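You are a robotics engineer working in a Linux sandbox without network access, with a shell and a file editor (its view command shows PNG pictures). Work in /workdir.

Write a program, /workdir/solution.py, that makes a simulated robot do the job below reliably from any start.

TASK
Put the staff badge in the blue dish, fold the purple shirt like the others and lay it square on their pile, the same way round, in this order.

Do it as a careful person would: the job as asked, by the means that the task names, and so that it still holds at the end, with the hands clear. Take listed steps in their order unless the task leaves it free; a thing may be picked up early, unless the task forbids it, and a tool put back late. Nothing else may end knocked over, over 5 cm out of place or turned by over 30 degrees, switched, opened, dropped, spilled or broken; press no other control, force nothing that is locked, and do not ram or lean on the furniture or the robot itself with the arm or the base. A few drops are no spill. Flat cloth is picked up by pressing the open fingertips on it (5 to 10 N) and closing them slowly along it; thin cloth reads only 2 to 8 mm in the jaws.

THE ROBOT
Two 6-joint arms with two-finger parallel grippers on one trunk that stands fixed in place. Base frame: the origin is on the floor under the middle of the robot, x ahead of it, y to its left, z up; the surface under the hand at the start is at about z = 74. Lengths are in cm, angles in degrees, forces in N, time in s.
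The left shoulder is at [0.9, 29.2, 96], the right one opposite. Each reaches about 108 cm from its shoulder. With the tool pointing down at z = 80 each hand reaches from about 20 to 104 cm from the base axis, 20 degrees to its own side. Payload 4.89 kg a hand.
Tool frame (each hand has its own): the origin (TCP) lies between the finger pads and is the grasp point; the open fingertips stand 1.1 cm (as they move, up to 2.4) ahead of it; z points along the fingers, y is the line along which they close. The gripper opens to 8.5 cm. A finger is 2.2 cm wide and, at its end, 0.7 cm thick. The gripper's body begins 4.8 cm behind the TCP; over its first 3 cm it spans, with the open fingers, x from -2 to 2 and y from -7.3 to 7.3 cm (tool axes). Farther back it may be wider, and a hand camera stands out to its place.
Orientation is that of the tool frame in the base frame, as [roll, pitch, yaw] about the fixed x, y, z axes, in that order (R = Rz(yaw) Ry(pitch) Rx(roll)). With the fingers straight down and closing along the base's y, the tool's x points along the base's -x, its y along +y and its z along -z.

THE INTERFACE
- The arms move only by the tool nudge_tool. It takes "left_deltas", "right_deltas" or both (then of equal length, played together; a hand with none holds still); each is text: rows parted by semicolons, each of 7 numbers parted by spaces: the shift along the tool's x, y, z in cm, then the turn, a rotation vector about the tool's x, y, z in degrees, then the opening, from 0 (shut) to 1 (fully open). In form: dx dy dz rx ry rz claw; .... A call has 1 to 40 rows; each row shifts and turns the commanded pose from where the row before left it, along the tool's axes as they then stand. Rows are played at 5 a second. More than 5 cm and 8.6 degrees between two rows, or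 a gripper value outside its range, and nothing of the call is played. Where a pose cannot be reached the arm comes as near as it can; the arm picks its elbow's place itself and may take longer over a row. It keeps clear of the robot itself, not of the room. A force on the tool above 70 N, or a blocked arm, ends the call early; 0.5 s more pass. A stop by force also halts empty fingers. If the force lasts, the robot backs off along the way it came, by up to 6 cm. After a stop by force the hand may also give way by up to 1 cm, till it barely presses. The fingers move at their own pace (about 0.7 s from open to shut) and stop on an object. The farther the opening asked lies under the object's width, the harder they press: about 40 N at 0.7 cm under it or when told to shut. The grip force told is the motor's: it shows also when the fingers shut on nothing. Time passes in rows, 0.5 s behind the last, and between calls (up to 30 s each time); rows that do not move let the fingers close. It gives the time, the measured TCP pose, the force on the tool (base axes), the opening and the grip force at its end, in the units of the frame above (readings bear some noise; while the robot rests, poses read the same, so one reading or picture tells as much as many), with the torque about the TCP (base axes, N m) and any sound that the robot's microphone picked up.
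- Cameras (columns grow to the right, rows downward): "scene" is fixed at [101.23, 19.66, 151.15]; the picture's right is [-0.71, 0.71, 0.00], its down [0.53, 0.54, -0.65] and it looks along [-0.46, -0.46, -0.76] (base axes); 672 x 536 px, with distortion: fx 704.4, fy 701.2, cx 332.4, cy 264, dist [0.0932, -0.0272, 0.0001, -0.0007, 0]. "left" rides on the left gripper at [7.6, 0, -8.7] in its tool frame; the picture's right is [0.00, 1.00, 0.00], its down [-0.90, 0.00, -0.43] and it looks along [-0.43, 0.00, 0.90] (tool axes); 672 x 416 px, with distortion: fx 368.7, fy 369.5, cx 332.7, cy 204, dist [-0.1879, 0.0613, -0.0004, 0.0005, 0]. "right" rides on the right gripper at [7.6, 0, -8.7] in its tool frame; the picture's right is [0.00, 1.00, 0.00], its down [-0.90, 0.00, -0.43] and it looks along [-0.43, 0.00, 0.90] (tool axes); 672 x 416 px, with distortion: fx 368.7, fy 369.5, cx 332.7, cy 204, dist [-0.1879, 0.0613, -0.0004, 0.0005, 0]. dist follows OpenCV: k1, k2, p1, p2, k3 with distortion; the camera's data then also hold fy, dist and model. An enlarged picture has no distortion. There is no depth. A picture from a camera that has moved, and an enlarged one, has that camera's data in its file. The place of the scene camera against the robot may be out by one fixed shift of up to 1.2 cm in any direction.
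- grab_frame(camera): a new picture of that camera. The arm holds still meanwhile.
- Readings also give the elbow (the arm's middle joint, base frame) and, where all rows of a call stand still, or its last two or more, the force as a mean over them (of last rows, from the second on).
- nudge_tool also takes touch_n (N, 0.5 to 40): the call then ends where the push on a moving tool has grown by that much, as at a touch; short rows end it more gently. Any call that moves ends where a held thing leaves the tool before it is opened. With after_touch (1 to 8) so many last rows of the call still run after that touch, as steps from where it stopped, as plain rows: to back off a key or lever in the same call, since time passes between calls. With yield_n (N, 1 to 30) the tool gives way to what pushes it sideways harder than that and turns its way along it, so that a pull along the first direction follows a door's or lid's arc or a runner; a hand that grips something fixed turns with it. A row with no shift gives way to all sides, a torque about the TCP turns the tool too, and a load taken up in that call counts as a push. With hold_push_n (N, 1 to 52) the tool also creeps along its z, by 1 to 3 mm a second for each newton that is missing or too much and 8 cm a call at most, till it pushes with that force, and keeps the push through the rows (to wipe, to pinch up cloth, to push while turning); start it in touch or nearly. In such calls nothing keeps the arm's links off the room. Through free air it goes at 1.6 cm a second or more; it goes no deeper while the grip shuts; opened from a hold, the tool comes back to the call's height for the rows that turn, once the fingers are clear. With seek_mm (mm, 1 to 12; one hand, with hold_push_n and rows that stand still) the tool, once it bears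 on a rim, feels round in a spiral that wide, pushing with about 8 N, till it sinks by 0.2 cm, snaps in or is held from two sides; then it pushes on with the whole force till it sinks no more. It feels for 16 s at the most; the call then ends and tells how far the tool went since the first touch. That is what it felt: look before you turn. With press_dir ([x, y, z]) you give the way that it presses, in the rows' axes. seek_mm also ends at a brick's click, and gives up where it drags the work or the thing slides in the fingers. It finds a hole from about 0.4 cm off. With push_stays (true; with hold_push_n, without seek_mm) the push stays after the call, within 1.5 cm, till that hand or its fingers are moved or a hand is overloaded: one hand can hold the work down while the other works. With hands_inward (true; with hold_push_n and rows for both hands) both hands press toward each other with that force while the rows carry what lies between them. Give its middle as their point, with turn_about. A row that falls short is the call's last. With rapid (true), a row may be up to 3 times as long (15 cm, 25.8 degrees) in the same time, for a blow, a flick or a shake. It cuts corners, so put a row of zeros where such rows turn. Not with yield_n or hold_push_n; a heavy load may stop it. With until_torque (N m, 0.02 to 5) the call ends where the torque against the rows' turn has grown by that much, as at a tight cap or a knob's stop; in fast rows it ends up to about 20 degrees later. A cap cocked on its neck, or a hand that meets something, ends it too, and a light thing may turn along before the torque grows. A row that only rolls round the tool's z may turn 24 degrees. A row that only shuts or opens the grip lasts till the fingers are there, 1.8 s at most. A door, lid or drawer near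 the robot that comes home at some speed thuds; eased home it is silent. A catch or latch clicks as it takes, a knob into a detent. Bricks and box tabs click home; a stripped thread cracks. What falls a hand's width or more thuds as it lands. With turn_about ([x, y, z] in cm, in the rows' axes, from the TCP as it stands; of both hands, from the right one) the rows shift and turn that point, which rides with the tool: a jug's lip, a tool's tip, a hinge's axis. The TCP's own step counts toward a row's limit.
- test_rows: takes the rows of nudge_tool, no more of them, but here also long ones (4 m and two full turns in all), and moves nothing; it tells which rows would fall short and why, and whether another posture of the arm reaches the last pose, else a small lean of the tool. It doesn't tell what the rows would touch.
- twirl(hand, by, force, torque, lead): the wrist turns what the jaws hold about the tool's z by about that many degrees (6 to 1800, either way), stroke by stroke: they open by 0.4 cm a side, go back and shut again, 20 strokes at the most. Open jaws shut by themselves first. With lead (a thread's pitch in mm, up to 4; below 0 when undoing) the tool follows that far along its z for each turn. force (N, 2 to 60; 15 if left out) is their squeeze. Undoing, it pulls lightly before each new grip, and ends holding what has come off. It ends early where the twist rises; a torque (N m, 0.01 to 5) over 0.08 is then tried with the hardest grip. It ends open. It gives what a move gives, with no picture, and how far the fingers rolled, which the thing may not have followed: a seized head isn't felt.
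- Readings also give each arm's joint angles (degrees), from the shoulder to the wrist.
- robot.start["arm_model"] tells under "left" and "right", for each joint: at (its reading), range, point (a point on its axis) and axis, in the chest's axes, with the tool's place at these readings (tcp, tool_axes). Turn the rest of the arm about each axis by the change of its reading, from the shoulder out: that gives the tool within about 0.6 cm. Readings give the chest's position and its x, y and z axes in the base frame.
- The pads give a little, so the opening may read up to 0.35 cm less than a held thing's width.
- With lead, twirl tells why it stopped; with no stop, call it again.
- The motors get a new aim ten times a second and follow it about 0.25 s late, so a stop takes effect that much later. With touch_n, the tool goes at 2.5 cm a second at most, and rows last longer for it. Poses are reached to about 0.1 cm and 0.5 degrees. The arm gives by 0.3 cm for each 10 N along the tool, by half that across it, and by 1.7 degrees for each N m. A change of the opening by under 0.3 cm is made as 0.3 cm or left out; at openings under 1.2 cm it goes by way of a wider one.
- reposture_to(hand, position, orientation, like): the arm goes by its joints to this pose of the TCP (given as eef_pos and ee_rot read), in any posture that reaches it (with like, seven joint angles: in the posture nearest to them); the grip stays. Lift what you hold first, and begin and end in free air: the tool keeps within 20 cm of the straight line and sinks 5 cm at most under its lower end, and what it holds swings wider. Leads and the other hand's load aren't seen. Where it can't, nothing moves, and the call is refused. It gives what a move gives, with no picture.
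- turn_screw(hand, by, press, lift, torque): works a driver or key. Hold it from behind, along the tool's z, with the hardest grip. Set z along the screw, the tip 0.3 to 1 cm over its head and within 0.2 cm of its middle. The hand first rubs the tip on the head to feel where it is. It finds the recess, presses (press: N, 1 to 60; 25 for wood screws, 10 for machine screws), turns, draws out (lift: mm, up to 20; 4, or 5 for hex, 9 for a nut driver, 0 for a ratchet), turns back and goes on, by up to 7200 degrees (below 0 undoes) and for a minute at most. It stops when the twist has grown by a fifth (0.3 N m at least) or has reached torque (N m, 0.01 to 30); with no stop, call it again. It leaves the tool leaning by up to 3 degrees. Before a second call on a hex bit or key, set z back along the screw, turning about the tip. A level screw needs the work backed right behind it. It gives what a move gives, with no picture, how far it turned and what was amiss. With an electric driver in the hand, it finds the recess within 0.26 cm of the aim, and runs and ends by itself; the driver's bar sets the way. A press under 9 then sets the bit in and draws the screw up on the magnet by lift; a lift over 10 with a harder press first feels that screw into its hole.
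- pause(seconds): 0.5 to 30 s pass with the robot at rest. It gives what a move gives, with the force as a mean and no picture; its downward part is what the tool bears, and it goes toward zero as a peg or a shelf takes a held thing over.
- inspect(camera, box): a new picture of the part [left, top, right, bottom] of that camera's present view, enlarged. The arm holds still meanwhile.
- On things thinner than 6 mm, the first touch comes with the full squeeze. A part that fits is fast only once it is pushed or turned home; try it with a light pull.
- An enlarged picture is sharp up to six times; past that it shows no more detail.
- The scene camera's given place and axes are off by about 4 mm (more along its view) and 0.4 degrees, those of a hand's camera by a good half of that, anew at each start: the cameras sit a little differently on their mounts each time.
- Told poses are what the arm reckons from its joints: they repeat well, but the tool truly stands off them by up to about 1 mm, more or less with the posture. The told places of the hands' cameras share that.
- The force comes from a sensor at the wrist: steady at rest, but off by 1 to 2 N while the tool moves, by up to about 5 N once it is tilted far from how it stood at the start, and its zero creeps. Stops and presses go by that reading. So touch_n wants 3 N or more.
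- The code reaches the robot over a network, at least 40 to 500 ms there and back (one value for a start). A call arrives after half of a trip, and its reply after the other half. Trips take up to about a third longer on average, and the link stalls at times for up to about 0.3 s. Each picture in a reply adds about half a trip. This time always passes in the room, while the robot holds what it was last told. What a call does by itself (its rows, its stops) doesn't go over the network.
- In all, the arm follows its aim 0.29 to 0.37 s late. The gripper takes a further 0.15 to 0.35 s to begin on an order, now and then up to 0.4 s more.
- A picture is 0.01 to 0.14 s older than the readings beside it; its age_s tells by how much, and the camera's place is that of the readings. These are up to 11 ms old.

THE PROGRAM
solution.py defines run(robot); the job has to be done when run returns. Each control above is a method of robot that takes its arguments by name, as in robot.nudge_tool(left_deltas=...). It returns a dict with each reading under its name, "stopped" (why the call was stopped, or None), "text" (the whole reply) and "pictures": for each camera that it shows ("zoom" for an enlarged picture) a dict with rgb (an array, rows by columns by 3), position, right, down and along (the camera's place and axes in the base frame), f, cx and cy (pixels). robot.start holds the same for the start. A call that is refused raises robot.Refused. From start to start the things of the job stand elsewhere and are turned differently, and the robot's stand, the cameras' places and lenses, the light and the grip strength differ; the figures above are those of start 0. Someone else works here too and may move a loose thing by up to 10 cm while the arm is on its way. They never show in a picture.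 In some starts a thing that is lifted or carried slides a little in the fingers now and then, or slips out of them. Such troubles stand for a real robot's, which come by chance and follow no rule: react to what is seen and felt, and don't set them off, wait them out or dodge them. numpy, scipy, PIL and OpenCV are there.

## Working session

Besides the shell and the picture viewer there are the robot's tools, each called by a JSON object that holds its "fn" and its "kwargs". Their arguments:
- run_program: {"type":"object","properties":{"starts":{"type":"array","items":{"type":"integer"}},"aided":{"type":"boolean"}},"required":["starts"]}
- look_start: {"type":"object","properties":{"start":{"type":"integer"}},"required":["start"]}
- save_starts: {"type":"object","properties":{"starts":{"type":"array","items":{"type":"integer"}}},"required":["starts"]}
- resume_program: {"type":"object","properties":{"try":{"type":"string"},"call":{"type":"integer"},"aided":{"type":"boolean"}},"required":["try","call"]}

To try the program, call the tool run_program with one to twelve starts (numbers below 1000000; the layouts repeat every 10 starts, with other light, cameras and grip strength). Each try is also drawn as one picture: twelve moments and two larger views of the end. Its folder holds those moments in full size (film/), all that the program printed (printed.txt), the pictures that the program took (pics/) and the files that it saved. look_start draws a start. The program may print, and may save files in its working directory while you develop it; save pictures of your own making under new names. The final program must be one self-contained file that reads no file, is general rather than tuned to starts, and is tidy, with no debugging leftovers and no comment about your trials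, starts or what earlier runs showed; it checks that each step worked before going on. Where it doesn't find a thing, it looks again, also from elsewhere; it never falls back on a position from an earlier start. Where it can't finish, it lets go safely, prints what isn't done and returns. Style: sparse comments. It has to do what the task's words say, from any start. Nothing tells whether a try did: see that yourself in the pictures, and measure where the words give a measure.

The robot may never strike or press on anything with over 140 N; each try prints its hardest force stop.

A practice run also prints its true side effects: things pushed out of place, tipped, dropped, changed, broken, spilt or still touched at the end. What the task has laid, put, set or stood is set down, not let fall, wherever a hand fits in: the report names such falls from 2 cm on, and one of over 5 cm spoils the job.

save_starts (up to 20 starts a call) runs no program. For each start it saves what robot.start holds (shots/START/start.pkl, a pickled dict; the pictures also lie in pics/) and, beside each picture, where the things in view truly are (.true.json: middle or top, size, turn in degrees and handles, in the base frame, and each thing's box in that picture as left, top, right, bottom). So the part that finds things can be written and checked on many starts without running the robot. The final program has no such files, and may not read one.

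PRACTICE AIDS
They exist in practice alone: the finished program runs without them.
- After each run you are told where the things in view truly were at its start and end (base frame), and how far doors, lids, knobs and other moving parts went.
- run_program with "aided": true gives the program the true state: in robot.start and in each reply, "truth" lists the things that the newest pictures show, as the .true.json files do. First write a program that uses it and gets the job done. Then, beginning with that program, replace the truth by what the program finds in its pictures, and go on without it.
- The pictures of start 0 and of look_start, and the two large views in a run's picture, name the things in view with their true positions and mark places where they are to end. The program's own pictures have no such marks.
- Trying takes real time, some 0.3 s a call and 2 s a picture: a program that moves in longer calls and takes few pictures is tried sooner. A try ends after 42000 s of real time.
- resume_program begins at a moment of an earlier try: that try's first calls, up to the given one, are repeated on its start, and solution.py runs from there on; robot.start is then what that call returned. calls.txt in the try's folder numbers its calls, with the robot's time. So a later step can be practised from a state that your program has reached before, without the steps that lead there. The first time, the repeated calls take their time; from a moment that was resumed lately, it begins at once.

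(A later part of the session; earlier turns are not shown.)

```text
#71 t145 r3844 corner || l (59.5 -5.3 74.5) w0.43 F(0.9 0.7 2.4) | r (83.4 -6.3 75.1) w0.68 F(-0.5 0.0 -0.4)
    true own ((54.6 -0.7 74.2) (58.0 -45.5 71.5) (70.1 -41.4 74.2) (60.8 -0.3 75.2)) neck (56.9 -23.2 66.7) top 78.4
#76 t153 r4491 side hang || l (65.2 -15.3 128.9) w0.43 F(0.4 -0.6 -2.8) | r (77.1 -35.8 129.2) w0.68 F(-0.6 0.1 -1.0)
#81 t162 r5134 gap 4.4 5.7 -0.9 || l (53.5 -22.1 78.6) w0.43 F(0.8 -0.3 -2.3) | r (65.0 -42.7 78.7) w0.68 F(0.2 0.5 -0.5)
#81 t162 r5134 side laid 16.2 -1.2 || l (53.5 -22.1 78.6) w0.43 F(0.8 -0.3 -2.3) | r (65.0 -42.7 78.7) w0.68 F(0.2 0.5 -0.5)
#84 t169 r5469 laid -13.9 (2.4 0.9 -0.6 -1.2 -1.6 -1.5 -1.3) (34.5 35.0 37.1 36.6 36.0 32.0 19.8) || l (53.5 26.6 106.0) w8.48 F(0.1 0.4 -0.2) | r (77.0 -16.2 108.0) w8.53 F(-0.2 -0.1 -0.1)
#84 t169 r5469 cross (-13.7 -14.0 -13.4 -13.0 -12.9 -12.7) || l (53.5 26.6 106.0) w8.48 F(0.1 0.4 -0.2) | r (77.0 -16.2 108.0) w8.53 F(-0.2 -0.1 -0.1)
#87 t179 r5785 pressed || l (76.3 -6.7 74.6) w6.99 F(-1.4 -0.2 3.6) | r (86.2 -30.1 74.4) w5.24 F(-1.1 0.4 5.1)
#90 t184 r6344 crease {right:4.2, left:5.8} || l (73.3 -8.4 75.4) w0.68 F(0.0 -0.2 1.5) | r (84.0 -31.4 75.3) w0.73 F(-0.4 0.1 1.0)
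#90 t184 r6344 shoulder 34.8 || l (73.3 -8.4 75.4) w0.68 F(0.0 -0.2 1.5) | r (84.0 -31.4 75.3) w0.73 F(-0.4 0.1 1.0)
#91 t186 r6551 raised || l (71.6 -9.3 80.3) w0.68 F(-0.4 -0.5 -0.2) | r (82.3 -32.4 80.2) w0.73 F(-0.5 0.5 -0.6)
#94 t191 r6958 lifted || l (62.3 -15.3 110.4) w0.68 F(0.2 0.9 -0.2) | r (70.8 -38.6 111.4) w0.68 F(-0.1 0.4 -1.2)
    SLOW #96 354 s
    SLOW #97 432 s
#99 t199 r8093 swung || l (90.2 14.3 124.0) w0.68 F(-0.7 0.5 -1.2) | r (65.4 13.8 125.0) w0.68 F(1.6 1.0 -1.6)
#106 t213 r9352 draped || l (88.7 9.4 79.5) w0.68 F(-0.1 2.2 2.9) | r (64.0 7.8 79.7) w0.68 F(1.8 3.1 -1.1)
#111 t222 r9621 top ((78.3 19.2) 36.7 28.0 1.6 0.9) ((78.3 19.1) 36.6 27.5 1.8 0.9) ((78.9 18.8) 34.9 27.2 1.5 0.9) || l (71.5 18.8 115.7) w8.53 F(-0.2 0.3 0.2) | r (58.0 -33.0 104.2) w8.53 F(-0.1 0.7 0.1)
    true own ((88.7 21.3 78.1) (92.6 17.9 78.1) (84.7 28.4 79.3) (81.4 16.1 78.0)) neck (96.0 17.2 78.1) top 82.1
#111 t222 r9621 end || l (71.5 18.8 115.7) w8.53 F(-0.2 0.3 0.2) | r (58.0 -33.0 104.2) w8.53 F(-0.1 0.7 0.1)

start 151: the program ran to its end; ended at 243 s after 112 calls; force stops 0; side effects: none; picture: runs/027_start151/film.png
truly, at the start (base frame, cm): staff badge middle [70.0, 4.0, 74.8], turned -5.0 degrees; dish top [75.1, -51.5, 74.4], turned -85.0 degrees; purple work shirt middle [84.8, -19.8, 77.7], its own corners (two of the hem, then the upper outer ends) [[75.0, -23.8, 74.2], [84.3, -16.5, 74.3], [75.7, -8.5, 74.1], [80.0, -25.5, 74.1]], the middle of its top edge [95.5, -9.6, 74.2], 14% lying open; folded purple shirt middle [79.7, 28.9, 76.9], turned -89.0 degrees
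truly, at the end (base frame, cm): staff badge middle [74.7, -51.7, 75.2], turned -85.0 degrees; dish top [75.1, -51.5, 74.4], turned -85.0 degrees; purple work shirt middle [78.1, 29.4, 79.3], its own corners (two of the hem, then the upper outer ends) [[90.9, 29.7, 78.1], [92.6, 26.4, 78.1], [83.3, 36.9, 79.1], [85.7, 29.8, 78.0]], the middle of its top edge [96.7, 28.0, 78.1], 26% lying open; folded purple shirt middle [79.7, 28.9, 76.9], turned -89.0 degrees; folded purple shirt middle [81.5, 28.2, 74.9], turned -91.0 degrees; blue dish middle [75.1, -51.5, 75.2], turned -85.0 degrees
6 t141 r3306 rim 24.0 25.5 || l (43.8 17.2 91.4) w8.51 F(0.9 -1.0 -0.2) | r (64.5 -4.6 106.1) w8.47 F(-0.9 0.0 0.0)
#68 t152 r3502 hooked || l (59.4 5.2 74.5) w0.46 F(2.9 -1.1 1.2) | r (83.1 7.0 77.0) w6.99 F(-0.6 0.8 -0.6)
#69 t154 r3629 pressed || l (59.4 5.2 74.5) w0.46 F(2.8 -1.2 1.3) | r (83.1 7.0 74.4) w7.07 F(-3.5 1.3 6.0)
#72 t159 r4144 corner || l (59.4 5.2 74.5) w0.46 F(2.6 -0.9 1.3) | r (83.1 3.4 75.1) w0.72 F(0.2 1.0 -0.4)
    true own ((55.9 7.8 73.9) (57.4 -37.5 71.6) (67.3 -33.5 74.1) (62.3 12.1 75.8)) neck (56.5 -13.5 65.3) top 78.5
#78 t169 r4902 side hang || l (65.1 -5.4 130.8) w0.46 F(1.0 -1.5 -1.7) | r (76.7 -25.7 130.4) w0.68 F(0.1 0.8 -1.3)
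#83 t179 r5653 gap 4.5 5.5 -0.0 || l (51.9 -13.0 78.5) w0.46 F(1.6 -1.3 -0.4) | r (63.9 -33.1 78.6) w0.68 F(-0.7 0.2 -0.3)
#83 t179 r5653 side laid 17.8 -1.0 || l (51.9 -13.0 78.5) w0.46 F(1.6 -1.3 -0.4) | r (63.9 -33.1 78.6) w0.68 F(-0.7 0.2 -0.3)
#86 t186 r6016 laid -14.5 (0.1 -0.9 -1.5 -1.9 -1.9 -1.8 -1.5) (33.9 34.6 36.6 36.4 35.8 32.6 20.5) || l (53.3 36.6 106.1) w8.51 F(-0.3 0.0 -0.3) | r (77.3 -6.3 107.9) w8.51 F(-0.4 0.1 -0.9)
#86 t186 r6016 cross (-14.8 -14.4 -13.6 -13.0 -12.9 -12.8) || l (53.3 36.6 106.1) w8.51 F(-0.3 0.0 -0.3) | r (77.3 -6.3 107.9) w8.51 F(-0.4 0.1 -0.9)
#89 t197 r6341 pressed || l (77.4 3.4 74.4) w5.28 F(-0.6 0.6 4.8) | r (88.4 -19.5 74.5) w5.32 F(-2.0 0.3 8.2)
#92 t202 r6877 crease {right:4.2, left:4.2} || l (75.2 2.1 75.2) w0.68 F(0.2 -0.6 0.8) | r (86.2 -20.8 75.1) w0.68 F(0.2 1.1 0.5)
#92 t202 r6877 shoulder 34.4 || l (75.2 2.1 75.2) w0.68 F(0.2 -0.6 0.8) | r (86.2 -20.8 75.1) w0.68 F(0.2 1.1 0.5)
#93 t203 r6997 raised || l (73.5 1.1 80.2) w0.68 F(-0.7 -0.4 -0.6) | r (84.4 -21.8 80.0) w0.68 F(-1.6 0.7 -0.1)
#96 t208 r7386 lifted || l (64.3 -4.7 111.2) w0.68 F(-0.4 -0.1 -1.5) | r (72.8 -28.0 111.2) w0.68 F(-0.1 0.6 -0.5)
#100 t216 r7859 swung || l (90.9 23.9 124.9) w0.68 F(0.2 -0.8 -1.3) | r (66.2 23.2 124.8) w0.65 F(-0.3 -0.4 -0.3)
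#107 t234 r9256 draped || l (89.5 18.3 79.6) w0.68 F(-0.8 0.5 0.1) | r (64.8 17.6 79.5) w0.65 F(0.2 -0.2 1.3)
#112 t242 r9514 top ((79.7 28.9) 35.7 27.4 1.0 0.9) ((79.7 28.9) 35.7 26.4 1.4 0.9) ((79.4 28.6) 34.8 26.9 1.6 0.9) || l (72.1 28.6 115.6) w8.47 F(-0.8 0.0 -0.2) | r (57.9 -24.5 104.0) w8.51 F(-0.6 1.4 -0.3)
    true own ((90.9 29.7 78.1) (92.6 26.4 78.1) (83.3 36.9 79.1) (85.7 29.8 78.0)) neck (96.7 28.0 78.1) top 82.2
#112 t242 r9514 end || l (72.1 28.6 115.6) w8.47 F(-0.8 0.0 -0.2) | r (57.9 -24.5 104.0) w8.51 F(-0.6 1.4 -0.3)

start 153: the program ran to its end; ended at 276 s after 118 calls; force stops 0; side effects: none; picture: runs/027_start153/film.png
truly, at the start (base frame, cm): staff badge middle [76.8, -11.8, 74.8], turned -6.0 degrees; dish top [90.5, -54.2, 74.4], turned -88.0 degrees; purple work shirt middle [89.8, -34.8, 77.7], its own corners (two of the hem, then the upper outer ends) [[80.0, -38.8, 74.2], [89.3, -31.5, 74.3], [80.7, -23.5, 74.1], [85.0, -40.5, 74.1]], the middle of its top edge [100.5, -24.6, 74.2], 14% lying open; folded purple shirt middle [84.7, 13.9, 76.9], turned -89.0 degrees; folded purple shirt middle [86.5, 13.2, 74.9], turned -91.0 degrees
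truly, at the end (base frame, cm): staff badge middle [90.3, -54.3, 75.2], turned -87.0 degrees; dish top [90.5, -54.2, 74.4], turned -88.0 degrees; purple work shirt middle [82.9, 14.4, 79.2], its own corners (two of the hem, then the upper outer ends) [[96.5, 16.9, 78.1], [96.8, 11.9, 78.0], [90.0, 21.9, 79.1], [90.3, 13.5, 78.0]], the middle of its top edge [101.0, 13.6, 78.1], 27% lying open; folded purple shirt middle [84.7, 13.9, 76.9], turned -89.0 degrees; folded purple shirt middle [86.5, 13.2, 74.9], turned -91.0 degrees; blue dish middle [90.5, -54.2, 75.2], turned -88.0 degrees
| l (64.4 -9.6 74.5) w0.45 F(1.5 1.6 -0.8) | r (88.7 -5.8 74.2) w6.51 F(-0.7 -0.4 2.7)
#72 t174 r4818 corner || l (64.4 -9.6 74.5) w0.45 F(1.4 1.8 0.4) | r (88.7 -9.0 75.1) w0.48 F(-0.2 0.2 0.1)
    true own ((60.6 -6.8 73.5) (62.9 -49.8 71.7) (73.1 -48.4 74.1) (64.4 -4.0 75.1)) neck (61.3 -27.0 66.3) top 78.8
#78 t186 r5714 side hang || l (70.4 -20.2 129.3) w0.45 F(0.8 2.4 -1.7) | r (82.3 -41.0 131.1) w0.45 F(-0.1 1.4 0.1)
#83 t196 r6566 gap 5.6 5.6 -1.6 || l (58.0 -27.5 78.4) w0.45 F(0.9 2.7 -1.0) | r (68.4 -49.1 78.7) w0.45 F(0.0 0.6 -0.4)
#83 t196 r6566 side laid 17.4 0.0 || l (58.0 -27.5 78.4) w0.45 F(0.9 2.7 -1.0) | r (68.4 -49.1 78.7) w0.45 F(0.0 0.6 -0.4)
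#86 t204 r6909 laid -14.9 (0.4 -0.6 -1.1 -1.5 -1.4 -1.4 -1.2) (34.5 35.0 36.1 36.7 36.0 32.3 20.5) || l (58.2 21.5 106.2) w8.52 F(-0.5 -0.4 0.1) | r (82.2 -21.4 108.0) w8.49 F(0.1 -0.3 -0.8)
#86 t204 r6909 cross (-15.1 -14.9 -14.3 -13.9 -13.6 -13.3) || l (58.2 21.5 106.2) w8.52 F(-0.5 -0.4 0.1) | r (82.2 -21.4 108.0) w8.49 F(0.1 -0.3 -0.8)
#89 t216 r7323 pressed || l (82.3 -12.4 74.6) w5.19 F(-2.1 0.5 8.7) | r (93.4 -35.2 74.4) w5.31 F(-0.1 0.3 3.2)
#92 t222 r7790 crease {right:4.2, left:4.2} || l (80.1 -13.7 75.2) w0.48 F(0.5 0.5 1.5) | r (91.2 -36.5 75.3) w0.69 F(0.5 0.9 0.5)
#95 t228 r8301 pressed || l (81.8 -12.7 74.7) w6.60 F(-0.6 0.6 6.4) | r (91.2 -36.5 75.3) w0.69 F(0.1 0.4 -0.2)
#98 t233 r8645 crease {right:4.2, left:5.5} || l (79.0 -14.4 75.3) w0.63 F(0.3 0.6 1.0) | r (91.2 -36.5 75.3) w0.69 F(0.4 0.7 0.2)
#98 t233 r8645 shoulder 34.7 || l (79.0 -14.4 75.3) w0.63 F(0.3 0.6 1.0) | r (91.2 -36.5 75.3) w0.69 F(0.4 0.7 0.2)
#99 t235 r8824 raised || l (77.2 -15.4 80.3) w0.63 F(-0.4 0.3 -0.7) | r (89.4 -37.6 80.3) w0.63 F(0.3 0.6 -0.8)
#102 t241 r9306 lifted || l (68.8 -20.8 110.6) w0.63 F(-0.1 0.8 -1.2) | r (77.2 -44.1 111.3) w0.63 F(0.2 0.5 -1.4)
#106 t250 r9824 swung || l (95.0 9.5 124.0) w0.63 F(-1.0 1.8 -1.5) | r (70.3 8.8 124.8) w0.63 F(1.1 -0.7 -1.7)
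#113 t267 r10627 draped || l (93.6 4.1 79.5) w0.63 F(-0.7 3.1 3.5) | r (68.9 2.7 79.3) w0.63 F(0.5 0.1 -0.3)
#118 t276 r10748 top ((83.6 14.4) 36.2 27.7 0.0 0.9) ((83.9 14.2) 36.1 27.2 2.0 0.9) ((83.7 13.8) 35.2 27.3 1.6 0.9) || l (74.7 13.7 115.9) w8.52 F(-0.4 -0.2 0.2) | r (63.2 -37.7 104.1) w8.52 F(-0.1 0.6 -0.3)
    true own ((96.5 16.9 78.1) (96.8 11.9 78.0) (90.0 21.9 79.1) (90.3 13.5 78.0)) neck (101.0 13.6 78.1) top 82.2
#118 t276 r10748 end || l (74.7 13.7 115.9) w8.52 F(-0.4 -0.2 0.2) | r (63.2 -37.7 104.1) w8.52 F(-0.1 0.6 -0.3)
```

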